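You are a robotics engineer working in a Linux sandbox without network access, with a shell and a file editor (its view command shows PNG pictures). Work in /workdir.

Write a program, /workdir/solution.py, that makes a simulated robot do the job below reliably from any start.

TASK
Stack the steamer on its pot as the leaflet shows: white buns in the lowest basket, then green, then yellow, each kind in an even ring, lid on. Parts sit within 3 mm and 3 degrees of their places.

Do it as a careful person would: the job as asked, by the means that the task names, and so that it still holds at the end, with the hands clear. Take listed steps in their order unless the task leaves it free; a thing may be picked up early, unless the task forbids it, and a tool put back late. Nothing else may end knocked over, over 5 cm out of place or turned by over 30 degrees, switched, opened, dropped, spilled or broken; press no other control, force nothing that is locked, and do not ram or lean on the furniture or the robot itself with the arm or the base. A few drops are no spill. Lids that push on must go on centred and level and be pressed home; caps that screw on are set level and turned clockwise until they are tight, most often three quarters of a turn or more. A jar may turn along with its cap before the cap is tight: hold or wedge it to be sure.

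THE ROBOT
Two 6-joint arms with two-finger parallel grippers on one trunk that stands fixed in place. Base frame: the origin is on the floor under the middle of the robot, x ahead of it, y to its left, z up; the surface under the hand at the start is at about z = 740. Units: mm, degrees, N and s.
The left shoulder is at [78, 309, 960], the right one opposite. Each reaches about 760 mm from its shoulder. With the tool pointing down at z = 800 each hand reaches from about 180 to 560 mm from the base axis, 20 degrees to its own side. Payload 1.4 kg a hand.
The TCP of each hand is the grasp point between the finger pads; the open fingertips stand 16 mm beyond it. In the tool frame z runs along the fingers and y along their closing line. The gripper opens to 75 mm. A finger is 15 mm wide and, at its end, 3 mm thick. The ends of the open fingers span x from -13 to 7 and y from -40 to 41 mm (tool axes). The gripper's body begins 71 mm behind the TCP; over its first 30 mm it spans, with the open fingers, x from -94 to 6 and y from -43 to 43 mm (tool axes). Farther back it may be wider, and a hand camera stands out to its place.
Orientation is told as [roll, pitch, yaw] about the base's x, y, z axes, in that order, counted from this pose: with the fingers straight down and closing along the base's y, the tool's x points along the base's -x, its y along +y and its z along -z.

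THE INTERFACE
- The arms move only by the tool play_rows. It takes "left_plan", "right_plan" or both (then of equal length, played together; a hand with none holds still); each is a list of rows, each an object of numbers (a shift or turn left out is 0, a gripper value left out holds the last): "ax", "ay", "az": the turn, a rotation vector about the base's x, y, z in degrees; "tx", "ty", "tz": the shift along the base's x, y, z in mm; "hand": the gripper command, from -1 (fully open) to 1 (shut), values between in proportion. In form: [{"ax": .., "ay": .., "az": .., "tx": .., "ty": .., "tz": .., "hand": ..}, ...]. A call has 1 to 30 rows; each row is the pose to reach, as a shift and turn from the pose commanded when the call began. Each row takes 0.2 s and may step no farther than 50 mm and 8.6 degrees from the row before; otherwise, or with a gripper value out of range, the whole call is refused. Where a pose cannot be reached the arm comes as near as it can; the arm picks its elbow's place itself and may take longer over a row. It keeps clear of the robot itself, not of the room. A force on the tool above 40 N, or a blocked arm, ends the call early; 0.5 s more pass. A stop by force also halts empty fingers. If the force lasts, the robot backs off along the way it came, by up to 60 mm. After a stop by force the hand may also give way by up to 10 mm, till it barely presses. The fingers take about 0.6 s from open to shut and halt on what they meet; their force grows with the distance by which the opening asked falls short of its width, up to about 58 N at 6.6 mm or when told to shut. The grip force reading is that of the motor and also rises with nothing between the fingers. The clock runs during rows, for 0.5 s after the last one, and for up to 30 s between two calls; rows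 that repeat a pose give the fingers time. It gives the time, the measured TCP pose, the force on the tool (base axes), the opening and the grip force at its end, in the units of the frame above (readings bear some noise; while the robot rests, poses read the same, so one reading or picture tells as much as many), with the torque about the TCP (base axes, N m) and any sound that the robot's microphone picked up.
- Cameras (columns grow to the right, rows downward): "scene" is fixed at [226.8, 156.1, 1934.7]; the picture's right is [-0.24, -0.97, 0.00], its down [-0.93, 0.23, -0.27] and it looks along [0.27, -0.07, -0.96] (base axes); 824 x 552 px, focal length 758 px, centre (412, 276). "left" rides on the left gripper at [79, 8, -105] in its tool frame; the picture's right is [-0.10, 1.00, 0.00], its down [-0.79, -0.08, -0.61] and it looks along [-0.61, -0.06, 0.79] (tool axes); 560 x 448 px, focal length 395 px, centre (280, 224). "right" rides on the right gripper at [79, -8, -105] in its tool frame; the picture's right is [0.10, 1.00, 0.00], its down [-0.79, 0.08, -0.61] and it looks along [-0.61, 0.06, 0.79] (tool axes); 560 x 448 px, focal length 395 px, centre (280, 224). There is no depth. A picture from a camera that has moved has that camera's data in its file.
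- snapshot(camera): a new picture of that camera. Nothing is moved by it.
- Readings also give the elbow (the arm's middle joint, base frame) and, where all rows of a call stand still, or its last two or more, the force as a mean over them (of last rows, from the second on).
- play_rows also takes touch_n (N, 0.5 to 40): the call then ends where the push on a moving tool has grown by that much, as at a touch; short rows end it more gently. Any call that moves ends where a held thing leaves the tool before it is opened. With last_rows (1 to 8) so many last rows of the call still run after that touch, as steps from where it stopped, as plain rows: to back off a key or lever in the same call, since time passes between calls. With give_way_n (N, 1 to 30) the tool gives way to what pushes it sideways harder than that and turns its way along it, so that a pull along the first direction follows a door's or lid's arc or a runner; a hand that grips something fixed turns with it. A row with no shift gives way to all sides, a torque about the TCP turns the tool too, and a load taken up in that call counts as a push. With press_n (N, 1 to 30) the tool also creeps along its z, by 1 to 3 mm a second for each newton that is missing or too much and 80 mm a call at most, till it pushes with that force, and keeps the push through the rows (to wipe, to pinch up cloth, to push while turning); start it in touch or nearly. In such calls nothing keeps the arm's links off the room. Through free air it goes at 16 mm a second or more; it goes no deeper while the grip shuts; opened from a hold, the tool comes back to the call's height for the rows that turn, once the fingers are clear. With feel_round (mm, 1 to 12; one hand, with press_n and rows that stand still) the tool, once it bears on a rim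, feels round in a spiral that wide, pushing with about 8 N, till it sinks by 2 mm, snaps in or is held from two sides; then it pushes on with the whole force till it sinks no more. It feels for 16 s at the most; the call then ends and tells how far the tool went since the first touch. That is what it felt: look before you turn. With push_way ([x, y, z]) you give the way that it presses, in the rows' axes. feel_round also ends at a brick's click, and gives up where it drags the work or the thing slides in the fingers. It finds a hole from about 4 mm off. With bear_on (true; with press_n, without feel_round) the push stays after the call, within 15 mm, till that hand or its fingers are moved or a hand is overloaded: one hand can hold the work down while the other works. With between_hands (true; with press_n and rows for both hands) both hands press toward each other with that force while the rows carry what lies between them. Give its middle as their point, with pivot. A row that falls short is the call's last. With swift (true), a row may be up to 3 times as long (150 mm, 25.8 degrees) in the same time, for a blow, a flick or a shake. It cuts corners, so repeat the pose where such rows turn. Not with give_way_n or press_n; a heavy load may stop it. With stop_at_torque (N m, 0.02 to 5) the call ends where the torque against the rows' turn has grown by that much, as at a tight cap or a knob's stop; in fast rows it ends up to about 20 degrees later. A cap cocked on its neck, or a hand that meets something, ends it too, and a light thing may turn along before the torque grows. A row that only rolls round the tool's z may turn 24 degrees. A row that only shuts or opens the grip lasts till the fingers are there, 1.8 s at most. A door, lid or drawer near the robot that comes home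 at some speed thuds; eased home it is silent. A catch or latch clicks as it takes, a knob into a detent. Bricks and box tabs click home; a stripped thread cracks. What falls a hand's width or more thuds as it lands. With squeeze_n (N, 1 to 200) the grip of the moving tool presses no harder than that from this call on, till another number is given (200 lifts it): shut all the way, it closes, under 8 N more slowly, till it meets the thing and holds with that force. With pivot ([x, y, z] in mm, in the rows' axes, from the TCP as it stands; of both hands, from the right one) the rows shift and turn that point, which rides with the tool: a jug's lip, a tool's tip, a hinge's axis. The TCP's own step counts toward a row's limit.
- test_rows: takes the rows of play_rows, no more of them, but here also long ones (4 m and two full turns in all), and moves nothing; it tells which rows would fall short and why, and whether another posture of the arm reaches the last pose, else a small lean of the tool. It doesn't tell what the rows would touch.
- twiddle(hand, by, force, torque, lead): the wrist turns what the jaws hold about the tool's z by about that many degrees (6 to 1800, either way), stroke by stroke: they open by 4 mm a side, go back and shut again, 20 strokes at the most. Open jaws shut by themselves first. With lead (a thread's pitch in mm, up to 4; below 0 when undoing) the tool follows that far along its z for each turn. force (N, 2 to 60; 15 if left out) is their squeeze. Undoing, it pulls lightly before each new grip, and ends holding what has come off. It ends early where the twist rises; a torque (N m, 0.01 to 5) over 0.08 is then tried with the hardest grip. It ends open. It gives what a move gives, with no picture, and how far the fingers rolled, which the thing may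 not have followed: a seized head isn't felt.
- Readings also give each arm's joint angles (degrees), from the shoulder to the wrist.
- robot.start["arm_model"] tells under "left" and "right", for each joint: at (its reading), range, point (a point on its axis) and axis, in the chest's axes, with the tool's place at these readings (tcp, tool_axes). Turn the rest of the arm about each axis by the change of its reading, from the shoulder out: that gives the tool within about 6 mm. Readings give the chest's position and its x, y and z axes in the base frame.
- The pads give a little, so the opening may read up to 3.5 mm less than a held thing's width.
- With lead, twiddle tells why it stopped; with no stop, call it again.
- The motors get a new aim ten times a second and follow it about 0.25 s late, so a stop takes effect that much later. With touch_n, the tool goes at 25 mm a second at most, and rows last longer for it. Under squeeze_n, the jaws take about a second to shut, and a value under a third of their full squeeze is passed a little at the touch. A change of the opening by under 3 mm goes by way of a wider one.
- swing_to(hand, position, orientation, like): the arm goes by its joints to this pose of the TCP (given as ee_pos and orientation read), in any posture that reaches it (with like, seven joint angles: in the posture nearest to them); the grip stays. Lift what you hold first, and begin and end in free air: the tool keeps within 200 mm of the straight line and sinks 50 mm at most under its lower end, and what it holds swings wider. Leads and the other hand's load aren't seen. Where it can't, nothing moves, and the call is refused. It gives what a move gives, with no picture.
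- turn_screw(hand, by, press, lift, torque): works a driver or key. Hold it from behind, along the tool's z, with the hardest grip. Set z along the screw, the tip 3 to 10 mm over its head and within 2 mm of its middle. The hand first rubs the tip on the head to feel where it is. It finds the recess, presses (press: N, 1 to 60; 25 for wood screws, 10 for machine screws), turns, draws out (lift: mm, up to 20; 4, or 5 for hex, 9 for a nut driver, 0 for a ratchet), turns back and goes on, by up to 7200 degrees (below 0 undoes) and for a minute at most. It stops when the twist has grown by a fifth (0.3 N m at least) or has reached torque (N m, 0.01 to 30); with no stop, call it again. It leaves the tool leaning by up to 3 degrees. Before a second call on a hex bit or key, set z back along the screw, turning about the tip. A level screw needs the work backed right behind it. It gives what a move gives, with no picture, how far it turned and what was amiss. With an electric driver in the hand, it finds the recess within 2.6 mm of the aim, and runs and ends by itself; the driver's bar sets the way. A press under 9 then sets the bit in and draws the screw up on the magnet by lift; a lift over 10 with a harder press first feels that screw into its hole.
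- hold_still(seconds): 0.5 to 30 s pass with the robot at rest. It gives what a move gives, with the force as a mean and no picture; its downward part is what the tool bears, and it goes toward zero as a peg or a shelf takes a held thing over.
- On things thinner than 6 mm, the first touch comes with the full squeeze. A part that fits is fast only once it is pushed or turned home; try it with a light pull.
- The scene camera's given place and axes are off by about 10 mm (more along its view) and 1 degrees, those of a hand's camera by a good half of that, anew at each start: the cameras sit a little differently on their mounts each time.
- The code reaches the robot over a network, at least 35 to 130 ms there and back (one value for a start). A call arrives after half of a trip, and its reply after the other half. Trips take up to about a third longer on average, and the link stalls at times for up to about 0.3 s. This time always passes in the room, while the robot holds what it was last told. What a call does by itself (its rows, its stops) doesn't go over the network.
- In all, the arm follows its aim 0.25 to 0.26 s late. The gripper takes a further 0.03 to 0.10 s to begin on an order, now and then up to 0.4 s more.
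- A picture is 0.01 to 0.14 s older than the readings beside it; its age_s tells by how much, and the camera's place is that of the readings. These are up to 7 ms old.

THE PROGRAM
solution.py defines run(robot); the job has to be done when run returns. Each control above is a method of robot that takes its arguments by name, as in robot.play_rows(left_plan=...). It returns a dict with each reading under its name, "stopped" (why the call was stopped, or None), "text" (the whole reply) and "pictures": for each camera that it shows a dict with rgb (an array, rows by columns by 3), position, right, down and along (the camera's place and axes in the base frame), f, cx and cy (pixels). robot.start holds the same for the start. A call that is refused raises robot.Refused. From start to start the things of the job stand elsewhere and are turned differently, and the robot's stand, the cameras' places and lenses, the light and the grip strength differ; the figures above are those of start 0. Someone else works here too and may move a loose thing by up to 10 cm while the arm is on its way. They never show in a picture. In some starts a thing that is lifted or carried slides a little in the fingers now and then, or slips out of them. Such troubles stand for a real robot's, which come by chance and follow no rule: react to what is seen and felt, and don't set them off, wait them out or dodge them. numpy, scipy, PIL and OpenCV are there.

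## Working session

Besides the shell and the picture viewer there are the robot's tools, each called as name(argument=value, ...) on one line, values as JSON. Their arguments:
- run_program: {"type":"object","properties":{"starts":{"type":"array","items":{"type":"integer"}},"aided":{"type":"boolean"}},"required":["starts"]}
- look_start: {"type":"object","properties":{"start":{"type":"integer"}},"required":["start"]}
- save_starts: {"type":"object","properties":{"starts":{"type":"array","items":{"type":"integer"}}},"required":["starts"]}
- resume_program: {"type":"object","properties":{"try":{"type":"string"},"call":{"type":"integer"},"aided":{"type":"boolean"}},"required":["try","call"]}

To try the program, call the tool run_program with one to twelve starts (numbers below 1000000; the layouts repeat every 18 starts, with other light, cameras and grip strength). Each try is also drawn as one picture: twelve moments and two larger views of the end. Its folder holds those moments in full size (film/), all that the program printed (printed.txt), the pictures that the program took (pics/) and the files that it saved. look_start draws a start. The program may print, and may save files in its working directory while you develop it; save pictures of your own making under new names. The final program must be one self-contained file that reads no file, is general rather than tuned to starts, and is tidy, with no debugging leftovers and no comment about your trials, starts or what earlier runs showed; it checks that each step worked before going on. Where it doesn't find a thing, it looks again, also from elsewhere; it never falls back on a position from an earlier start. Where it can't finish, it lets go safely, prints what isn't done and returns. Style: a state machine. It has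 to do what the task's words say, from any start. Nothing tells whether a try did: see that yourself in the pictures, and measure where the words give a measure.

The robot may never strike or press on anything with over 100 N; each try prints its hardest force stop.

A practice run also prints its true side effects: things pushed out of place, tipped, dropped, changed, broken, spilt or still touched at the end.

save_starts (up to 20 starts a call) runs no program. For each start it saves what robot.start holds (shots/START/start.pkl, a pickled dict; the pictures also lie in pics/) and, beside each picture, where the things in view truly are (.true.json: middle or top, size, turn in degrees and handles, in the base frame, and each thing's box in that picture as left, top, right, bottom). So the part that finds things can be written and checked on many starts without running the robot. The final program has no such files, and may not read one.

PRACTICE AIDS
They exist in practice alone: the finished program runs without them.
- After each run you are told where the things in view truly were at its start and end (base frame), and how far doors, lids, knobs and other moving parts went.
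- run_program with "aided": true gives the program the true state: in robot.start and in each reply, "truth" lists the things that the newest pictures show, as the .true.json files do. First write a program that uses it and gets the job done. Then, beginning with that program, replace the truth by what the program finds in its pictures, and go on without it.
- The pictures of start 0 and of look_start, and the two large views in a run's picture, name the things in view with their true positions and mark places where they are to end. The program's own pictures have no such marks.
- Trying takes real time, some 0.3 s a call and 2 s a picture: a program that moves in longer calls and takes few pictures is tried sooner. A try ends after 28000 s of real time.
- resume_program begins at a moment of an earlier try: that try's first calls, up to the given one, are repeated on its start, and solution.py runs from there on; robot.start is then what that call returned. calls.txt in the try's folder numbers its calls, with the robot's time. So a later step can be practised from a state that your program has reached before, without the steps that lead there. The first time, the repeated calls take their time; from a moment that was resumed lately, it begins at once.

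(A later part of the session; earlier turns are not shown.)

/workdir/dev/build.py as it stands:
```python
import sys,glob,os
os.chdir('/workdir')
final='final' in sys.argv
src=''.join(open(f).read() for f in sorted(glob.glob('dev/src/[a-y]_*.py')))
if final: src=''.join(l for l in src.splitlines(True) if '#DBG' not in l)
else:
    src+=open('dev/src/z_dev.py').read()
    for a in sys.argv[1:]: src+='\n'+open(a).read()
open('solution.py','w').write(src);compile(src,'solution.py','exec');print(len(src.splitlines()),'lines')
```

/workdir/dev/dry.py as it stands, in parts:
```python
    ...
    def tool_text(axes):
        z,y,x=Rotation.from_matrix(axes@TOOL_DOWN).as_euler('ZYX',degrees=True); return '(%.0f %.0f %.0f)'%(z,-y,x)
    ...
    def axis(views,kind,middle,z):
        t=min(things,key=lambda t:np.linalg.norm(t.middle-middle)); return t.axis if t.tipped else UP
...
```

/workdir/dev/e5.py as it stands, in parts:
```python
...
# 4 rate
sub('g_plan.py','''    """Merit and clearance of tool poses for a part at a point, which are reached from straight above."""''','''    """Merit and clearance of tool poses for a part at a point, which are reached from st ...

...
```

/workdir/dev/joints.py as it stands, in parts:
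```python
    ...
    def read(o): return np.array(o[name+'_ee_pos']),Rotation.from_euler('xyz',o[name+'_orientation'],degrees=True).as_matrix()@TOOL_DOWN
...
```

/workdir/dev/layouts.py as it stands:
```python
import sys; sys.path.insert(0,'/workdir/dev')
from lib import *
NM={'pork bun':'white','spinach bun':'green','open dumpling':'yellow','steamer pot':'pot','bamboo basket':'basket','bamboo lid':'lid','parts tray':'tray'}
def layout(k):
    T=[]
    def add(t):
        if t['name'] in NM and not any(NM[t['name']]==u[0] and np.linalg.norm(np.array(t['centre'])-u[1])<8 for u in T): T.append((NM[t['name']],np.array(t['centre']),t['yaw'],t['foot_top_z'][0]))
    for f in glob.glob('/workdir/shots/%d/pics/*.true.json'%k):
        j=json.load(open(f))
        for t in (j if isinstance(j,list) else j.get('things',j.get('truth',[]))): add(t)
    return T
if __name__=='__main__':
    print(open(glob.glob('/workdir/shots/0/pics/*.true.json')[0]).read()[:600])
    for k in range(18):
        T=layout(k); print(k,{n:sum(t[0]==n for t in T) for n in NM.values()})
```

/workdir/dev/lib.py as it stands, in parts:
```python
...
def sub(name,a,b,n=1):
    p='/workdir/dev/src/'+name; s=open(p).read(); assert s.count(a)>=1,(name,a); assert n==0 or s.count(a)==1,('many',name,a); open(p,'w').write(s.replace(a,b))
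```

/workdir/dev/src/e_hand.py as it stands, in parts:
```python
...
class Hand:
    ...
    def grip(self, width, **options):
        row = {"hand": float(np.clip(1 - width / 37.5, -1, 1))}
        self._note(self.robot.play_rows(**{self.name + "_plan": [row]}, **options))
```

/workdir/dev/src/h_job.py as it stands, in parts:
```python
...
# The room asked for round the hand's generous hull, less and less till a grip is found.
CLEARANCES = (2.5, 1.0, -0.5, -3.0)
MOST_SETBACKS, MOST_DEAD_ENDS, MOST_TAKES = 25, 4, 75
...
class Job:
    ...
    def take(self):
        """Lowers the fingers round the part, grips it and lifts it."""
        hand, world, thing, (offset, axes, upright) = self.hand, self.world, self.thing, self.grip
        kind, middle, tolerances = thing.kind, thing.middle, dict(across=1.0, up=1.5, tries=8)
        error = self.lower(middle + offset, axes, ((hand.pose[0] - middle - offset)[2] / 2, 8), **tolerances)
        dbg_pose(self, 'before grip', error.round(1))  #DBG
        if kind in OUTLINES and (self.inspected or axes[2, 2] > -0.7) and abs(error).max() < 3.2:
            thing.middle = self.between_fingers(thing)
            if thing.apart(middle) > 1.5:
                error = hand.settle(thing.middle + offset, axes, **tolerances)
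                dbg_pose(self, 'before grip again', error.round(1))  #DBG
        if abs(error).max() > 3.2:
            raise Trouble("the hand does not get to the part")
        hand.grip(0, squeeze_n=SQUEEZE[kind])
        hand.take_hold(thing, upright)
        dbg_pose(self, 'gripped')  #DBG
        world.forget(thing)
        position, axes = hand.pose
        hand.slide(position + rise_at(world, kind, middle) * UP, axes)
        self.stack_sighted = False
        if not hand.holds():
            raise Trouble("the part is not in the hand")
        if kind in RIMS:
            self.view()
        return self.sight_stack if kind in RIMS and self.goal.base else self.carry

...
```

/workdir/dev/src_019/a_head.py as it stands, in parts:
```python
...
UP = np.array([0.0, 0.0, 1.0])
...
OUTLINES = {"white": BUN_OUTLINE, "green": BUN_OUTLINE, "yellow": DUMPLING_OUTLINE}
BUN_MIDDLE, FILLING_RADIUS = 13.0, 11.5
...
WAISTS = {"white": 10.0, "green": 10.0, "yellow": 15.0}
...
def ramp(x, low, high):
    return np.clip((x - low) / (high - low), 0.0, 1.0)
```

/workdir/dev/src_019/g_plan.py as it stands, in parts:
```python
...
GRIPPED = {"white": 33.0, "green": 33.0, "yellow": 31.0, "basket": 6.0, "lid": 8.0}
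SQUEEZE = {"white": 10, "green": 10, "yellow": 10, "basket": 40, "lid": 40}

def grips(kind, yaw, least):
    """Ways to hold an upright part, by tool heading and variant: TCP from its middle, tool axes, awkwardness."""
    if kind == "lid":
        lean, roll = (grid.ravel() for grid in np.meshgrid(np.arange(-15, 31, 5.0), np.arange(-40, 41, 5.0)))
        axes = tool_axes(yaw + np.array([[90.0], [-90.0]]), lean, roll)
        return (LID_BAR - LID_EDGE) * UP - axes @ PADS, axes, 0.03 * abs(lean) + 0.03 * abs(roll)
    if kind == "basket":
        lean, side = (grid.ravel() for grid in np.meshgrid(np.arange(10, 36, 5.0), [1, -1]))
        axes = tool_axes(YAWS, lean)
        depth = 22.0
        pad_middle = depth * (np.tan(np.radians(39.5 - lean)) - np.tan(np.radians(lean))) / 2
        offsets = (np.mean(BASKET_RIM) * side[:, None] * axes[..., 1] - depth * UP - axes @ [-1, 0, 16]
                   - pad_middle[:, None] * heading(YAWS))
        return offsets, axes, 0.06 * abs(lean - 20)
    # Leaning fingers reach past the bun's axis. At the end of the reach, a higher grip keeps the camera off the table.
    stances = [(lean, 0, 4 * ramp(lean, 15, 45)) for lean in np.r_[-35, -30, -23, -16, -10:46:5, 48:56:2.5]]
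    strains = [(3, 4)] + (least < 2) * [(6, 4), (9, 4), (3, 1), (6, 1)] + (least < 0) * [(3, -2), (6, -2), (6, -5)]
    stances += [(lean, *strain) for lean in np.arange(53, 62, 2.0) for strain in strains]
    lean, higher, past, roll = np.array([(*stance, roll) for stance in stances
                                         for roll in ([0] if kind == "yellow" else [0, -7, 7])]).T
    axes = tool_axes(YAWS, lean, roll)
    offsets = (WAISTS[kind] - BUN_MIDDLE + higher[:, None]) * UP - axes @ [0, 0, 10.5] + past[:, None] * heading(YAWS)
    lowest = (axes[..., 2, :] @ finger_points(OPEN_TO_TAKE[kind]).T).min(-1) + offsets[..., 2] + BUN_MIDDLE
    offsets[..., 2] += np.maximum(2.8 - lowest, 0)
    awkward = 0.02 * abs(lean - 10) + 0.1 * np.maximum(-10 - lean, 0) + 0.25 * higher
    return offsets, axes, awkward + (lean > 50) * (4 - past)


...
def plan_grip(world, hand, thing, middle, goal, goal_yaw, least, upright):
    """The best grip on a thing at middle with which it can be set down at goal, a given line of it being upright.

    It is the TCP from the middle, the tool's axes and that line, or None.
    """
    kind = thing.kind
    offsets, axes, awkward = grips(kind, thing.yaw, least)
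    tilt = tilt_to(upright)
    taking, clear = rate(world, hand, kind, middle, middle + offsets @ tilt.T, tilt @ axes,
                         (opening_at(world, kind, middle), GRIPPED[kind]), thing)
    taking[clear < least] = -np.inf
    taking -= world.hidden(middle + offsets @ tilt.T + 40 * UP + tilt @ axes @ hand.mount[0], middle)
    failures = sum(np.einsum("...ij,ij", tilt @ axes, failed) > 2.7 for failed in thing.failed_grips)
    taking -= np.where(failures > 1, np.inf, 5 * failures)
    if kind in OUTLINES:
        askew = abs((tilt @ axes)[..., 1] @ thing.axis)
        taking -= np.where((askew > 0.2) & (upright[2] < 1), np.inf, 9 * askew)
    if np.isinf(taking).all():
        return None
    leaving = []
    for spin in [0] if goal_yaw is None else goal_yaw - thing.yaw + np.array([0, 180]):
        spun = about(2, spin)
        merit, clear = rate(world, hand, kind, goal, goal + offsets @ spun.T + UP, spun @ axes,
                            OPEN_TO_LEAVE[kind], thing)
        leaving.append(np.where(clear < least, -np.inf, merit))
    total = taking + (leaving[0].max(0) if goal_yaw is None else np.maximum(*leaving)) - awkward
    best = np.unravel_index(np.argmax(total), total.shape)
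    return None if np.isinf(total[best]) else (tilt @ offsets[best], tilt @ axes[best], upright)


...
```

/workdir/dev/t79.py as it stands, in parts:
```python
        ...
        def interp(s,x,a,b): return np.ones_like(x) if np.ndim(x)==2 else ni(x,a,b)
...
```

```bash
cd /workdir; cat dev/t95.py; cat dev/dry.py | head -150; cat dev/lib.py | head -60
```

```text
from show import *
np.set_printoptions(precision=1,suppress=True,linewidth=200)
tray=[(np.array([473.,-171,746]),np.eye(3))]; rows=[]
for run in sorted(glob.glob('/workdir/runs/01[5679]_start*')):
    if not os.path.exists(run+'/world.pkl'): continue
    W=pickle.load(open(run+'/world.pkl','rb')); k=int(run.split('start')[1])
    class R: start=pickle.load(open('/workdir/shots/%d/start.pkl'%(k%18),'rb'))
    w=World(); hands={n:Hand(R,n,w.belief) for n in HANDS}; w.belief.mean,w.belief.cov=W['mean'],W['cov']
    out=[]
    for n,p,trs in (('right',np.array([751.,-192,753]),tray),('left',np.array([711.,18,753]),[])):
        h=hands[n]; w.trays=trs; way=bearing(p-h.kinematics.base)
        lean,dx,dz,dy=(g.ravel() for g in np.meshgrid(np.arange(50,60,1.),np.arange(-16,5,1.),np.arange(4,19,1.),[-4,0,4.]))
        ax=tool_axes(way+dy,lean); pos=p+dx[:,None]*heading(way+dy)+dz[:,None]*UP
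        a,e=h.model.solve(pos,ax); c=w.clearance(*h.body(a,46.)); m=np.einsum('ni,nij->nj',p-2*UP-pos,ax)
        res=[]
        for bend,cl in ((16,2.5),(10,1),(6.5,0)):
            ok=(e>0)&(a[:,2]>bend)&(c>cl)&(m[:,0]<5)
            res.append(m[ok,2].min() if ok.any() else 99)
        i=np.flatnonzero(ok)[np.argmin(m[ok,2])] if ok.any() else 0
        out+=res+[lean[i],dz[i],w.belief.mean[h.model.indices[18]]]
    rows.append([k]+out)
rows=np.array(rows); print(rows[np.argsort(-rows[:,2])][:14]); print(rows[np.argsort(-rows[:,8])][:5]); print(len(rows)); print(np.percentile(rows,[10,50,75,90],axis=0))
"""python3 dev/dry.py layout [seed] [v] : whole job with a fake robot and oracle sight"""
import sys; sys.path.insert(0,'/workdir/dev')
from lib import *
from layouts import layout
import time, traceback, re
def make(verbose):
    src=''.join(open(f).read() for f in sorted(glob.glob('/workdir/dev/src/[a-y]_*.py')))
    g={}; exec(compile(src,'sol','exec'),g); return g
def dry(k,seed=0,verbose=False,events=None,arm_sd=1.0):
    G=make(verbose); globals().update({a:b for a,b in G.items() if a[0]!='_'})
    rng=np.random.default_rng(seed*100+k); LOG=[]; N=[0,0.0]
    def dbg(*a):
        s='[%d %.0f] '%(N[0],N[1])+' '.join(str(x) for x in a); LOG.append(s)
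        if verbose: print(s)
    def tool_text(axes):
        z,y,x=Rotation.from_matrix(axes@TOOL_DOWN).as_euler('ZYX',degrees=True); return '(%.0f %.0f %.0f)'%(z,-y,x)
    no=lambda *a,**k:None
    G.update(dbg=dbg,tool_text=tool_text,dbg_view=no,dbg_seen=lambda j,v,s:dbg(' look',j.hand.name,j.hand.pose[0].round(),''.join(t.kind[0] for t in s)),dbg_pose=no,dbg_world=no,dbg_hook=no,dbg_after=no,dbg_robot=lambda r:r)
    class T:
        def __init__(s,kind,m,yaw): s.kind,s.middle,s.R=kind,np.array(m,float),about(2,yaw); s.held=None
        yaw=property(lambda s:bearing(s.R[:,0])); axis=property(lambda s:s.R[:,2]); tipped=property(lambda s:s.R[2,2]<0.9)
    L=layout(k); things=[T(n,np.r_[c[:2],z+MIDDLES[n]],y+90) for n,c,y,z in L if n!='tray']
    B=np.array([t.middle for t in things if t.kind=='basket']); first=B.min(0)
    if not any(t.kind=='lid' for t in things): things.append(T('lid',np.r_[first[:2]+166,744+24],rng.uniform(-5,5)))
    trayB=np.r_[first[:2]+64,746]; on=np.array([t.middle for t in things if t.kind in OUTLINES and t.middle[2]>755])
    trayA=trayB+[5,-524,0]
    trays=[(trayA,np.eye(3)),(trayB,np.eye(3))]
    def floor(p): return 744. if min(World.beyond_tray(p,t) for t in trays)<0 else 740.
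    for t in things:
        if t.kind in OUTLINES: t.middle[2]=floor(t.middle)+13
    for kind,n,_ in LAYERS:
        while sum(t.kind==kind for t in things)<n:
            p=trayA+np.r_[rng.uniform(-230,230,2),0]
            if p[0]>200 and abs(World.beyond_tray(p,trays[0]))>28 and all(np.hypot(*(t.middle-p)[:2])>(58 if t.kind in OUTLINES else 140) for t in things): things.append(T(kind,np.r_[p[:2],floor(p)+13],0))
    pot=[t for t in things if t.kind=='pot'][0]
    start=pickle.load(open('/workdir/shots/%d/start.pkl'%k,'rb'))
    class Refused(Exception): pass
    class Arm: pass
    arms={}; worst=[99,None]
    for n in HANDS:
        a=arms[n]=Arm(); a.kin=Kinematics(start['arm_model'][n],np.array(start['chest position']))
        a.read=(np.array(start[n+'_ee_pos']),Rotation.from_euler('xyz',start[n+'_orientation'],degrees=True).as_matrix()@TOOL_DOWN); a.width=75.
        b=Belief(); a.model=ArmModel(a.kin,b,a.kin.angles(*a.read)[0]); b.mean=b.mean+arm_sd*0.6*np.linalg.cholesky(b.cov+1e-9*np.eye(24))@rng.normal(size=24)
        v=View(start['pictures'][n]); a.given=((v.position-a.read[0])@a.read[1],a.read[1].T@v.axes); a.held=None
    def true(n): a=arms[n]; return a.model.tool(a.kin.angles(*a.read)[0])
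    def under(t):
        z=floor(t.middle)
        for o in things:
            if o is not t and not o.held and o.kind in('pot','basket') and np.hypot(*(o.middle-t.middle)[:2])<60 and o.middle[2]<t.middle[2]+(40 if t.kind in OUTLINES else 0):
                z=max(z,o.middle[2]-(BASKET_DEPTH if t.kind in OUTLINES else FOOT))
        return z
    def drop(t):
        if t.axis[2]>0.62 or t.kind not in OUTLINES: t.R=about(2,t.yaw)
        t.held=None; t.middle[2]=under(t)+height_of_middle(t.kind,t.axis)
    job=[None]; grey=np.full((448,560,3),150,np.uint8)
    class Robot:
        def __init__(s): s.start=start; s.Refused=Refused
        def reply(s):
            o=dict(stopped=None,text='')
            for n,a in arms.items():
                o[n+'_ee_pos']=a.read[0]; o[n+'_orientation']=Rotation.from_matrix(a.read[1]@TOOL_DOWN).as_euler('xyz',degrees=True); o[n+'_gripper_width']=a.width
            return o
        def snapshot(s,camera):
            N[0]+=1; N[1]+=1; a=arms[camera]; ax=a.read[1]@a.given[1]
            return dict(pictures={camera:dict(start['pictures'][camera],rgb=grey,position=a.read[0]+a.read[1]@a.given[0],right=ax[:,0],down=ax[:,1],along=ax[:,2])})
        def play_rows(s,left_plan=None,right_plan=None,**o):
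            N[0]+=1; n='left' if left_plan else 'right'; a=arms[n]; rows=left_plan or right_plan; N[1]+=0.7+0.2*len(rows)
            p0,R0=a.read; last=(p0,R0); text=''
            assert 1<=len(rows)<=30
            P=[]
            for r in rows:
                p=p0+[r.get(c,0) for c in('tx','ty','tz')]; R=turn([r.get(c,0) for c in('ax','ay','az')])@R0
                if np.linalg.norm(p-last[0])>50 or np.linalg.norm(rotvec_of(R@last[1].T))>8.6: raise Refused('step too long %s %s'%(p-last[0],rotvec_of(R@last[1].T)))
                last=(p,R); ang=a.kin.angles(p,R)[0]; P.append(ang)
                if (ang<a.kin.limits[:,0]-2.2).any() or (ang>a.kin.limits[:,1]+2.2).any(): text='out of reach'; dbg('REACH',ang.round())
            a.read=last; p,R=true(n)
            if job[0]:
                W=World(); W.trays=trays; W.things=[t for t in things if not t.held and not (t.kind=='lid' and np.linalg.norm(t.middle-p)<90)]
                h=job[0].hands[n]; m=h.model; h.model=a.model
                c=W.clearance(*h.body(np.array(P),a.width),berth=None).min() if a.width>38 or not (a.held and a.held.kind in OUTLINES) else 9; h.model=m
                if c<worst[0]: worst[:]=c,N[0]
                if c<-2.5: dbg('TOUCH',c.round(1))
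            if a.held:
                a.held.middle,a.held.R=p+R@a.held.held[0],R@a.held.held[1]
                if events and len(rows)>8 and rng.random()<events:
                    t=a.held; a.held=None; a.width=0.; q=P[rng.integers(len(P))]; pp,RR=a.model.tool(q); t.middle=pp+RR@t.held[0]; t.held=None
                    for _ in range(200):
                        d=[np.hypot(*(o.middle-t.middle)[:2]) for o in things]
                        r=17 if t.kind in OUTLINES else 70
                        if t.middle[0]>200 and all(o is t or (o.kind in OUTLINES and (x>r+17 or covered(o))) or (o.kind not in OUTLINES and (x>r+85 or (x<45 and r<20 and o.kind!='lid'))) for o,x in zip(things,d)): break
                        t.middle[:2]+=rng.normal(size=2)*15
                    if t.kind in OUTLINES and rng.random()<0.6: t.R=about(2,rng.uniform(0,360))@about(1,rng.choice(TIPPED_TILTS[t.kind]))
                    t.middle[2]=1000; drop(t); dbg('EVENT drop',t.kind,t.middle.round(),t.tipped)
            elif events and len(rows)>8 and N[0]>25 and rng.random()<events/3:
                c=[t for t in things if np.hypot(*(t.middle-pot.middle)[:2])>70]
                if c:
                    t=job[0].thing and min(c,key=lambda t:np.linalg.norm(t.middle-job[0].thing.middle)); t=t if t and rng.random()<0.7 else c[rng.integers(len(c))]
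                    for _ in range(50):
                        m=t.middle+heading(rng.uniform(0,360))*rng.uniform(30,100); r=17 if t.kind in OUTLINES else 70
                        if m[0]>190+r and min(np.hypot(m[0]-60,abs(m[1])-300),999)<690 and all(o is t or np.hypot(*(o.middle-m)[:2])>r+(25 if o.kind in OUTLINES else 90) for o in things) and min(abs(World.beyond_tray(m,x)+4) for x in trays)>r+6:
                            t.middle=m; t.R=about(2,rng.uniform(-30,30))@t.R; drop(t); dbg('EVENT move',t.kind,m.round()); break
            if 'hand' in rows[-1]:
                w=37.5*(1-rows[-1]['hand'])
                if a.held and w>GRIPPED[a.held.kind]+1: drop(a.held); a.held=None
                if w<1:
                    for t in things:
                        l=(t.middle-p)@R
                        ok={'basket':abs(np.hypot(*(t.middle-p)[:2])-67)<12 and -25<p[2]-t.middle[2]<10,'lid':np.linalg.norm(t.middle+21.5*UP-p-R@PADS)<8,'pot':False}.get(t.kind,np.linalg.norm(l-[0,0,8])<13)
                        if ok:
                            if t.kind in OUTLINES: l[1]=6*(t.axis@R)[1]
                            a.held=t; t.held=(l,R.T@t.R); w=GRIPPED[t.kind]-1; break
                a.width=w
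            o=s.reply(); o['text']=text; return o
    robot=Robot()
    # oracle sight
    def cam():
        h=job[0].hand; p,R=true(h.name); return p+R@h.mount[0],R@h.mount[1]
    def seen_as(view,t):
        p,R=cam(); M=view.axes@R.T; return view.position+M@(t.middle-p),M@t.R
    def covered(t): return any(o is not t and o.kind in('basket','lid') and not o.held and np.hypot(*(o.middle-t.middle)[:2])<60 and o.middle[2]>t.middle[2]+10 and (t.kind not in OUTLINES or o.middle[2]-BASKET_DEPTH>t.middle[2] or o.kind=='lid') for o in things)
    def fit_of(view,t,sd):
        m,R=seen_as(view,t); f=Fit(m+rng.normal(size=3)*sd,R[:,2]); f.R=R; f.t=t; f.support=f.seen=f.closeness=1.
        f.information=np.diag([1/sd**2]*3+[3e4]*3); return f
    def find_buns(view,kind,z,wanted,expected,lost,inside=False):
        out=[]; least_seen=0.4 if inside else 0.55
        for t in things:
            if t.kind==kind and not t.held and not covered(t):
                f=fit_of(view,t,0.25)
                if t.tipped and not lost and not any(e.tipped and e.apart(f.origin)<10 for e in expected): continue
                if not t.tipped: f.axis=UP
                if (f.origin-view.position)@view.axes[:,2]>20 and view.sees(f.origin+rim_points(16,0)).mean()>least_seen and wanted(f.origin) and abs(f.origin[2]-z-13)<35 and not job[0].world.hidden(view.position,f.origin[None]).any(): out.append(f)
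        return out
    def rim(view,kind,middle,axis,least_seen):
        for t in things:
            if t.kind==kind and not t.held and not covered(t):
                f=fit_of(view,t,0.15); P=f.origin+rim_points(67,0)
                if np.linalg.norm(np.cross(f.origin-middle,unit(middle-view.position)))<14 and np.linalg.norm(f.origin-middle)<40 and (view.sees(P)&((P-view.position)@view.axes[:,2]>5)).mean()>least_seen: return f
    def rim_spots(view,radii,z,around,span):
        for t in things:
            if t.kind in RIMS and not t.held and not covered(t):
                m=seen_as(view,t)[0]; p=view.on_plane(view.project(m),z)
                if np.linalg.norm((p-around)[:2])<span and abs(m[2]-z)<40: yield p
    def yaw(view,f): return bearing(f.R[:,0])+rng.normal()*0.2
    def held(view,kind,middle,axis):
        t=arms[job[0].hand.name].held; f=Fit(t.held[0]+rng.normal(size=3)*0.15,t.held[1][:,2]); f.support=f.seen=1.; f.information=np.eye(6)*20; f.R=t.held[1]; f.t=t; return f
    def measure_round(s,view):
        t=arms[job[0].hand.name].held; s.middle=t.held[0].copy(); R=t.held[1]; s.axes=R if R[:,0]@s.axes[:,0]>0 else R@about(2,180.); return True
    def surfaces(w,views): w.trays=list(trays); w.table=(np.min([World.beyond_tray(w.CELLS,t) for t in trays],0)>0)*(w.CELLS[...,0]<800)*(abs(w.CELLS[...,1])<650)*1.
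    def axis(views,kind,middle,z):
        t=min(things,key=lambda t:np.linalg.norm(t.middle-middle)); return t.axis if t.tipped else UP
import sys,glob,json,pickle,numpy as np,os
from PIL import Image
def load(upto='y'):
    src=''.join(open(f).read() for f in sorted(glob.glob('/workdir/dev/src/[a-%s]_*.py'%upto)))
    src=''.join(l for l in src.splitlines(True) if '#DBG' not in l)
    g={}; exec(compile(src,'sol','exec'),g); return g
def pic(path):
    j=json.load(open(path[:-4]+'.json')); j['rgb']=np.array(Image.open(path).convert('RGB')); return j
def unpickle(p):
    out=[];f=open(p,'rb')
    while True:
        try: out.append(pickle.load(f))
        except EOFError: return out
def sub(name,a,b,n=1):
    p='/workdir/dev/src/'+name; s=open(p).read(); assert s.count(a)>=1,(name,a); assert n==0 or s.count(a)==1,('many',name,a); open(p,'w').write(s.replace(a,b))
```

```bash
cd /workdir/dev; cat > e6.py <<'EOF'
from lib import *
sub('g_plan.py','''    stances = [(lean, 0, 4 * ramp(lean, 15, 45)) for lean in np.r_[-35, -30, -23, -16, -10:46:5, 48:56:2.5]]
    strains = [(3, 4)] + (least < 2) * [(6, 4), (9, 4), (3, 1), (6, 1)] + (least < 0) * [(3, -2), (6, -2), (6, -5)]
    stances += [(lean, *strain) for lean in np.arange(53, 62, 2.0) for strain in strains]
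    lean, higher, past, roll = np.array([(*stance, roll) for stance in stances
                                         for roll in ([0] if kind == "yellow" else [0, -7, 7])]).T
''','''    stances = [(lean, 0, 4 * ramp(lean, 15, 45)) for lean in np.r_[-35, -30, -23, -16, -10:46:5, 48:56:2.5]]
    stances += [(lean, 3, 4) for lean in np.arange(53, 62, 2.0)]
    stances = [(*stance, roll) for stance in stances for roll in ([0] if kind == "yellow" else [0, -7, 7])]
    # With less room to choose from, the bun may come to lie this much farther out on the fingertips.
    outward = np.interp(least, (-3, -0.5, 1, 2.5), (5.0, 4.0, 2.5, -9.0))
    stances += [(lean, higher, past, 0) for lean, higher, past in product(*STRETCHES)
                if higher * np.cos(np.radians(lean)) - past * np.sin(np.radians(lean)) < outward]
    lean, higher, past, roll = np.array(stances).T
''')
sub('g_plan.py','''0.1 * np.maximum(-10 - lean, 0) + 0.25 * higher
    return offsets, axes, awkward + (lean > 50) * (4 - past)''','''0.1 * np.maximum(-10 - lean, 0) + 0.25 * higher
    return offsets, axes, awkward + (lean > 50) * (0.5 * (4 - past) + 0.3 * np.maximum(higher - 3, 0))''')
sub('g_plan.py','''SQUEEZE = {''','''# Grips on a bun at the end of the reach: the fingers' lean, how far above its waist and how far past its axis.
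STRETCHES = (51, 52.5, 54, 55.5, 57, 59), (0, 2, 4, 6, 9), (4, 2, 0, -2, -4)
SQUEEZE = {''')
sub('g_plan.py','''    if np.isinf(taking).all():
        return None
    leaving = []
''','''    usable = np.isfinite(taking).any(0)
    if not usable.any():
        return None
    offsets, axes, taking, awkward = offsets[:, usable], axes[:, usable], taking[:, usable], awkward[usable]
    leaving = []
''')
EOF
python3 e6.py; grep -n "STRETCHES\|^SQUEEZE" src/*.py; sed -n 288,322p src/h_job.py; sed -n 150,200p dry.py
```

```text
src/g_plan.py:10:STRETCHES = (51, 52.5, 54, 55.5, 57, 59), (0, 2, 4, 6, 9), (4, 2, 0, -2, -4)
src/g_plan.py:11:SQUEEZE = {"white": 10, "green": 10, "yellow": 10, "basket": 40, "lid": 40}
src/g_plan.py:34:    stances += [(lean, higher, past, 0) for lean, higher, past in product(*STRETCHES)
                    if least < 2: dbg('  TIER', least)  #DBG
                    return self._chosen(thing, *plan)
        world.forget(*things)
        self.sought, self.dead_ends = [], self.dead_ends + 1
        raise Trouble("the next part is not found or cannot be gripped")

    def _chosen(self, thing, name, grip, goal):
        self.use(name)
        if goal.kind in OUTLINES and goal.base and thing.apart(goal.middle) < 5:
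            # The arm errs in part as it did the last time at that place.
            again = self.goal.base and np.linalg.norm(goal.offset - self.goal.offset) < 9
            miss = (thing.middle - goal.middle) @ about(2, goal.base.yaw) * [1, 1, 0]
            self.aim_off = np.clip(self.aim_off - 0.4 * miss, -1.5, 1.5) if again else np.zeros(3)
            self.replaced.append(goal.offset)
        elif goal.kind in OUTLINES or goal.kind != (self.goal and self.goal.kind):
            self.aim_off = np.zeros(3)
        self.thing, self.grip, self.goal = thing, grip, goal
        self.takes, self.inspected = self.takes + 1, False
        thing.failed_grips.append(grip[1])
        dbg('CHOSEN', name, thing.kind, thing.middle.round(1), 'tool', tool_text(grip[1]), 'goal', goal.middle.round(1), goal.yaw)  #DBG
        return self.approach

    def approach(self):
        """Brings the open hand over the chosen part and looks whether the grip still suits."""
        hand, world, thing, (offset, axes, _) = self.hand, self.world, self.thing, self.grip
        kind, planned, planned_yaw = thing.kind, thing.middle, thing.yaw
        rise = rise_at(world, kind, planned) + (0 if kind in OUTLINES else 20)
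        hand.grip(opening_at(world, kind, planned))
        self.travel_to(planned + offset + rise * UP, axes)
        if thing not in self.look(inside=world.in_stack(planned)) and not self.inspected:
            return self.inspect
        body = hand.body(hand.model.solve(thing.middle + offset, axes)[0], hand.width)
        if (world.clearance(*body, thing, berth=berth_at(world, planned)) < self.least_clearance
                or thing.apart(planned) > 6 or (kind in RIMS and abs(wrap(thing.yaw - planned_yaw, 180)) > 3)):
            thing.failed_grips.clear()
        t=min(things,key=lambda t:np.linalg.norm(t.middle-middle)); return t.axis if t.tipped else UP
    def track(view,kind,middle,axis):
        t=min((t for t in things if t.kind==kind),key=lambda t:np.linalg.norm(seen_as(view,t)[0]-middle)); f=fit_of(view,t,0.25)
        if np.linalg.norm(f.origin-middle)>15: f.support=0.1
        return f
    real_under=G.setdefault('_real_under',G['pot_under'])
    def under2(view,middle,height,expected):
        G['fit_shape']=lambda v,sh,st,*a:(np.array(st),1.)
        if real_under(view,middle,height,expected) is None: return None
        m,R=seen_as(view,pot); d=m-middle; return np.r_[d[:2]+rng.normal(size=2)*0.2,expected[2]+wrap(bearing(R[:,0])-expected[2],180)]
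    G.update(fit_rim_edges=lambda v,r,f,*a:rim(v,'basket',f.origin,UP,0.3) or rim(v,'lid',f.origin,UP,0.3),pot_under=under2,track_bun=track,has_colour=lambda *a:True,find_buns=find_buns,rim_spots=rim_spots,weave_yaw=lambda v,f:0. if f.t.kind=='lid' else None,find_held_bun=held,bun_axis=axis)
    YAW_FINDERS.update(pot=yaw,basket=yaw,lid=yaw); World._rim=staticmethod(rim); World.map_surfaces=surfaces; Hold._measure_round=measure_round
    t0=time.time(); said=[]; G['print']=said.append
    j=Job(robot); job[0]=j
    for h in j.hands.values(): h.mount_support=1
    try: j.run()
    except Exception: said.append(traceback.format_exc())
    stack=sorted((t for t in things if np.hypot(*(t.middle-pot.middle)[:2])<60),key=lambda t:t.middle[2])
    print('layout',k,said,'calls',N[0],'t %.0f'%N[1],'cpu %.0f'%(time.time()-t0),'takes',j.takes,'setbacks',j.setbacks,'worst',np.round(worst[0],1),worst[1],''.join(t.kind[0].upper() if t.tipped else t.kind[0] for t in stack),flush=True)
    if not verbose:
        out={}
        for s in LOG:
            if any(w in s for w in('TIER','TROUBLE','TOUCH','REACH','route score','SHORT','STATE search','STATE examine','EVENT','found None')):
                c,rest=s.split('] ',1); key=re.sub(r'[-\d.]+','',rest).strip()[:200]; num=re.findall(r'-?\d+\.\d',rest)
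                out.setdefault(key,[]).append(c[1:].split()[0]+(':'+num[0] if num else ''))
        for a,b in out.items(): print('    ',a,len(b),' '.join(b[:12]))
    return j,things,LOG
if __name__=='__main__':
    ks=range(18) if sys.argv[1]=='all' else [int(x) for x in sys.argv[1].split(',')]
    for k in ks: dry(k,int(sys.argv[2]) if len(sys.argv)>2 else 0,'v' in sys.argv,0.1 if 'e' in sys.argv else None)
```

```bash
cd /workdir/dev; cat > e7.py <<'EOF'
from lib import *
sub('h_job.py','''        hand.grip(0, squeeze_n=SQUEEZE[kind])
''','''        # A hard squeeze would pop a bun out from between the very tips.
        at_tips = kind in OUTLINES and ((WAISTS[kind] - BUN_MIDDLE) * UP - offset) @ axes[:, 2] > 12
        hand.grip(0, squeeze_n=SQUEEZE[kind] * (0.6 if at_tips else 1))
''')
sub('h_job.py',"""'tool', tool_text(grip[1]), 'goal'""","""'tool', tool_text(grip[1]), 'in tool', (-grip[0] @ grip[1]).round(1), 'goal'""")
EOF
python3 e7.py; (timeout 560 python3 dry.py 16,8 0 v > /tmp/d1.txt 2>&1 &  timeout 560 python3 dry.py 2,7 0 v > /tmp/d2.txt 2>&1; wait); grep -h -A1 "TIER" /tmp/d1.txt /tmp/d2.txt | cut -c1-200 | head -40; grep -h "^layout\|TROUBLE\|TOUCH" /tmp/d1.txt /tmp/d2.txt | cut -c1-200 | head -20
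```

```text
[497 912]   TIER 1.0
[497 912] CHOSEN left yellow [ 538.  -219.6  757. ] tool (-48 59 -0) in tool [11.5 -0.  12.7] goal [508.  117.5 926.1] None
--
[136 232]   TIER 1.0
[137 235] CHOSEN right white [172.3 -71.6 753. ] tool (0 -30 0) in tool [0.7 0.  9.3] goal [404.  32. 757.] None
--
[284 477]   TIER -0.5
[285 479] CHOSEN right green [198.6  92.2 753.3] tool (156 54 0) in tool [ 7.2  0.  10.8] goal [356. -16. 757.] None
--
[241 427]   TIER 1.0
[241 427] CHOSEN left white [251.4 -31.5 753. ] tool (-90 40 7) in tool [2.8 0.2 8.7] goal [503.3 233.6 832.1] None
--
[464 847]   TIER 1.0
[465 853] CHOSEN right yellow [704.8  43.4 752.9] tool (24 57 0) in tool [ 7.8  0.  13.2] goal [420.  32. 757.] None
layout 16 ['The steamer is stacked and filled.'] calls 621 t 1143 cpu 101 takes 29 setbacks 0 worst -0.4 302 pwwwwwbgggggbyyyybl
layout 8 ['The steamer is stacked and filled.'] calls 459 t 783 cpu 157 takes 20 setbacks 0 worst -1.0 153 pwwwwwbgggggbyyyybl
layout 2 ['The steamer is stacked and filled.'] calls 512 t 890 cpu 83 takes 18 setbacks 0 worst 2.7 320 pwwwwwbgggggbyyyybl
layout 7 ['The steamer is stacked and filled.'] calls 529 t 971 cpu 65 takes 25 setbacks 0 worst -0.2 236 pwwwwwbgggggbyyyybl
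```

```bash
cd /workdir/dev; grep -h "CHOSEN" /tmp/d1.txt | head -30 | cut -c1-200; grep -h "CHOSEN" /tmp/d2.txt | awk '{print}' | grep " 7[0-9][0-9]\.[0-9]* .* 75" | cut -c1-200 | head
```

```text
[28 55] CHOSEN left basket [380.7 285.  798. ] tool (-24 20 -0) in tool [ -8.4 -67.   -4.7] goal [508.2  82.8 862.1] -0.3336115854008834
[59 108] CHOSEN right white [ 428.4 -135.7  757. ] tool (24 5 0) in tool [-0.3  0.   7.5] goal [356. -64. 757.] None
[76 134] CHOSEN left white [355.6 -64.4 757. ] tool (-48 10 -0) in tool [-0.5 -0.   7.5] goal [477.7 105.4 832. ] None
[96 174] CHOSEN right white [ 499.7 -107.2  756.9] tool (24 5 0) in tool [-0.3  0.   7.5] goal [356. -64. 757.] None
[113 204] CHOSEN left white [355.6 -64.4 757. ] tool (-48 10 -7) in tool [-0.1 -0.1 10. ] goal [477.2  60.5 831.9] None
[133 242] CHOSEN right white [ 436.1 -287.9  756.9] tool (72 5 -0) in tool [-0.3  0.   7.5] goal [356. -64. 757.] None
[150 271] CHOSEN left white [355.6 -64.4 757. ] tool (-48 50 -0) in tool [0.9 0.  6.1] goal [520.4 118.9 832. ] None
[171 310] CHOSEN right white [642.6 -98.4 753.2] tool (12 35 0) in tool [ 0.9 -0.   7.1] goal [356. -64. 757.] None
[188 343] CHOSEN left white [355.5 -63.8 757. ] tool (-48 40 0) in tool [1.2 0.  6.7] goal [519.6  46.3 832.1] None
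[208 380] CHOSEN right white [ 331.6 -366.4  753.3] tool (-12 -0 0) in tool [0.  0.  7.5] goal [356. -64. 757.] None
[225 407] CHOSEN left white [355.6 -64.4 757. ] tool (-48 35 0) in tool [0.9 0.  7.1] goal [546.3  82.4 832.1] None
[244 439] CHOSEN left basket [380.8 450.7 797.9] tool (24 20 0) in tool [ -8.4 -67.   -4.7] goal [508.1  82.6 909. ] -0.45618128543716174
[276 501] CHOSEN left green [322.9  77.1 752.8] tool (-36 15 0) in tool [-0.8 -0.   7.6] goal [477.3 105.2 879. ] None
[296 540] CHOSEN right green [555.1 -61.5 757. ] tool (42 15 -0) in tool [-0.8  0.   7.6] goal [356. -64. 757.] None
[313 573] CHOSEN left green [355.6 -64.4 757. ] tool (-48 15 -7) in tool [-0.  -0.  10.4] goal [477.2  60.3 879. ] None
[332 608] CHOSEN left green [ 379.4 -284.4  756.9] tool (-72 53 0) in tool [0.7 0.  6. ] goal [520.2 118.8 879. ] None
[355 653] CHOSEN right green [ 744.1 -200.9  752.9] tool (6 48 0) in tool [ 1.1 -0.   6.1] goal [356. -64. 757.] None
[374 691] CHOSEN left green [356.1 -64.5 757. ] tool (-48 40 0) in tool [1.2 0.  6.7] goal [519.6  46.2 879. ] None
[394 728] CHOSEN right green [ 531.4 -459.4  753.2] tool (-18 10 0) in tool [-0.5 -0.   7.5] goal [356. -64. 757.] None
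[411 761] CHOSEN left green [355.6 -64.4 757. ] tool (-48 35 0) in tool [0.9 0.  7.1] goal [546.3  82.3 879.1] None
[430 794] CHOSEN left basket [546.3 284.4 798. ] tool (36 25 0) in tool [ -8.2 -67.   -4.9] goal [508.   82.6 956.1] -0.4001246816476348
[461 849] CHOSEN right yellow [226.1  -2.1 753. ] tool (42 -10 0) in tool [-0.3 -0.  12.5] goal [356. -64. 757.] None
[478 878] CHOSEN left yellow [356. -64. 757.] tool (-48 25 0) in tool [ 2.1 -0.  11.7] goal [473.1  82.9 926.2] None
[497 912] CHOSEN left yellow [ 538.  -219.6  757. ] tool (-48 59 -0) in tool [11.5 -0.  12.7] goal [508.  117.5 926.1] None
[520 959] CHOSEN right yellow [ 412.  -362.6  753. ] tool (-12 10 0) in tool [ 0.3 -0.  12.5] goal [356. -64. 757.] None
[537 987] CHOSEN left yellow [356. -64. 757.] tool (-48 45 0) in tool [ 4.2 -0.   9.1] goal [507.6  47.9 926.1] None
[558 1028] CHOSEN right yellow [ 643.3 -335.4  752.9] tool (0 30 0) in tool [ 2.7  0.  11.2] goal [356. -64. 757.] None
[575 1059] CHOSEN left yellow [356. -64. 757.] tool (-48 35 0) in tool [ 3.3  0.  10.6] goal [542.6  82.5 926.1] None
[594 1094] CHOSEN left lid [546.4 449.4 768. ] tool (-90 5 35) in tool [ -0.1 -12.3  24.5] goal [507.6  82.8 973.1] -0.36563070235182193
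[28 53] CHOSEN left basket [290.4 442.3 798. ] tool (-24 20 -0) in tool [ -8.4 -67.   -4.7] goal [393.3 225.2 861.9] 0.7446397256909907
[73 132] CHOSEN right white [ 478.4 -118.9  757. ] tool (24 10 0) in tool [-0.5 -0.   7.5] goal [420.  32. 757.] None
[149 268] CHOSEN right white [ 567.2 -266.9  753. ] tool (0 10 0) in tool [-0.5  0.   7.5] goal [420.  32. 757.] None
[230 413] CHOSEN right green [ 362.6 -247.5  753. ] tool (24 10 0) in tool [-0.5 -0.   7.5] goal [420.  32. 757.] None
```

```bash
cd /workdir/runs; for d in $(ls -d 01[3-9]_start*); do k=${d##*start}; if [ $((k%18)) = 16 ]; then echo $d; grep -A1 TIER $d/debug.txt | grep -v "^--" | paste - - | cut -c1-190 | head -8; fi; done; echo; cat 01[79]_start*/debug.txt | grep -A1 TIER | grep -v "^--" | paste - - | awk '{$1=$2=$3="";print}' | cut -c1-170 | head -50
```

```text
015_start52
016_start70
017_start88
018_start88
019_start106
[501 889 143]   TIER 1.0	[502 906 143] CHOSEN right green [ 753.  -192.7  752.8] tool (6 55 0) goal [340.  16. 753.] None
019_start124
[558 1010 172]   TIER -0.5	[559 1036 172] CHOSEN right green [ 751.1 -199.4  752.6] tool (0 55 0) goal [340.  16. 753.] None

   TIER 1.0 [349 607 109] CHOSEN left green [546.4 53.1 757.1] tool (-6 53 7) goal [502.1 187.4 878.5] None
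   TIER 1.0 [431 767 142] CHOSEN left green [420.4 274.3 879.1] tool (-30 5 7) goal [426.3 270.5 879. ] None
   TIER 1.0 [337 674 182] CHOSEN left white [587. 51.9 757.6] tool (6 53 0) goal [550.6 186.9 831.6] None
   TIER 1.0 [502 906 143] CHOSEN right green [ 753. -192.7 752.8] tool (6 55 0) goal [340. 16. 753.] None
   TIER 1.0 [767 1296 211] CHOSEN left yellow [208.9 205.2 752.8] tool (66 -35 0) goal [372. 0. 757.] None
   TIER 1.0 [173 302 61] CHOSEN left white [712.7 13. 753.1] tool (-42 57 7) goal [514. 228.2 832. ] None
   TIER -0.5 [559 1036 172] CHOSEN right green [ 751.1 -199.4 752.6] tool (0 55 0) goal [340. 16. 753.] None
   TIER 1.0 [481 872 138] CHOSEN left green [451.1 51.5 878.6] tool (-36 10 0) goal [453.1 49.9 878.6] None
   TIER 1.0 [548 1026 172] CHOSEN right green [ 600.7 -341. 756.1] tool (-0 53 -7) goal [308. -32. 753.] None
   TIER 1.0 [739 1361 268] CHOSEN left yellow [ 380.3 -264. 757.4] tool (-54 53 -0) goal [484.5 60.5 925.6] None
   TIER 1.0 [453 867 181] CHOSEN left green [598.3 85.9 757.2] tool (-18 53 7) goal [553. 231.1 878.6] None
   TIER 1.0 [374 621 129] CHOSEN left green [203. 95.9 752.9] tool (-6 -10 7) goal [430.8 236.2 878.3] None
   TIER 1.0 [604 1022 190] CHOSEN left yellow [ 247.6 -146.6 756.2] tool (-90 53 0) goal [428.1 235.4 925.2] Nonegrep: 018_start88/debug.txt: No such file or directory
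```

```bash
cd /workdir/dev; cat > e8.py <<'EOF'
from lib import *
sub('h_job.py','CLEARANCES = (2.5, 1.0, -0.5, -3.0)','CLEARANCES = (2.5, 1.2, 0.9, -0.5, -3.0)')
sub('g_plan.py','np.interp(least, (-3, -0.5, 1, 2.5), (5.0, 4.0, 2.5, -9.0))','np.interp(least, (-3, -0.5, 1, 1.1), (5.0, 4.0, 2.5, -9.0))')
EOF
python3 e8.py; (timeout 560 python3 dry.py 16,4 0 v > /tmp/d1.txt 2>&1 &  timeout 560 python3 dry.py 7,8 0 v > /tmp/d2.txt 2>&1; wait); grep -h -A1 "TIER" /tmp/d1.txt /tmp/d2.txt | grep -v "^--" | paste - - | cut -c1-200 | head -40; grep -h "^layout\|TROUBLE\|TOUCH" /tmp/d1.txt /tmp/d2.txt | cut -c1-200 | head -20
```

```text
[497 912]   TIER 1.2	[498 916] CHOSEN right yellow [ 538.  -219.6  757. ] tool (12 10 0) in tool [ 0.3 -0.  12.5] goal [356. -64. 757.] None
[514 941]   TIER 1.2	[515 946] CHOSEN left yellow [356. -64. 757.] tool (-48 40 0) in tool [3.8 0.  9.9] goal [508.  117.5 926.1] None
[464 847]   TIER 0.9	[465 853] CHOSEN right yellow [704.8  43.4 752.9] tool (24 57 0) in tool [ 7.8  0.  13.2] goal [420.  32. 757.] None
[136 232]   TIER 1.2	[137 235] CHOSEN right white [172.3 -71.6 753. ] tool (0 -30 0) in tool [0.7 0.  9.3] goal [404.  32. 757.] None
[284 477]   TIER 0.9	[285 479] CHOSEN right green [198.6  92.2 753.3] tool (156 55 0) in tool [ 7.2  0.  10.6] goal [356. -16. 757.] None
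layout 16 ['The steamer is stacked and filled.'] calls 636 t 1168 cpu 146 takes 30 setbacks 0 worst -0.4 302 pwwwwwbgggggbyyyybl
layout 4 ['The steamer is stacked and filled.'] calls 564 t 1025 cpu 91 takes 26 setbacks 0 worst 3.2 255 pwwwwwbgggggbyyyybl
layout 7 ['The steamer is stacked and filled.'] calls 529 t 971 cpu 51 takes 25 setbacks 0 worst -0.2 236 pwwwwwbgggggbyyyybl
layout 8 ['The steamer is stacked and filled.'] calls 459 t 785 cpu 173 takes 20 setbacks 0 worst -1.0 153 pwwwwwbgggggbyyyybl
```

```bash
cd /workdir; rm -rf dev/src_022; cp -r dev/src dev/src_022; python3 dev/build.py; python3 -c "import ast;ast.parse(open('solution.py').read())"; wc -l solution.py; tail -3 solution.py
```

```text
2484 lines
2484 solution.py
    _pickle.dump(dict(mean=job.world.belief.mean, cov=job.world.belief.cov, things=[(t.kind, t.indices) for t in job.world.things], trays=job.world.trays, table=job.world.table, mounts={n: h.mount for n, h in job.hands.items()}), open('world.pkl', 'wb'))
def dbg_hook(job): pass
def dbg_after(job): pass
```

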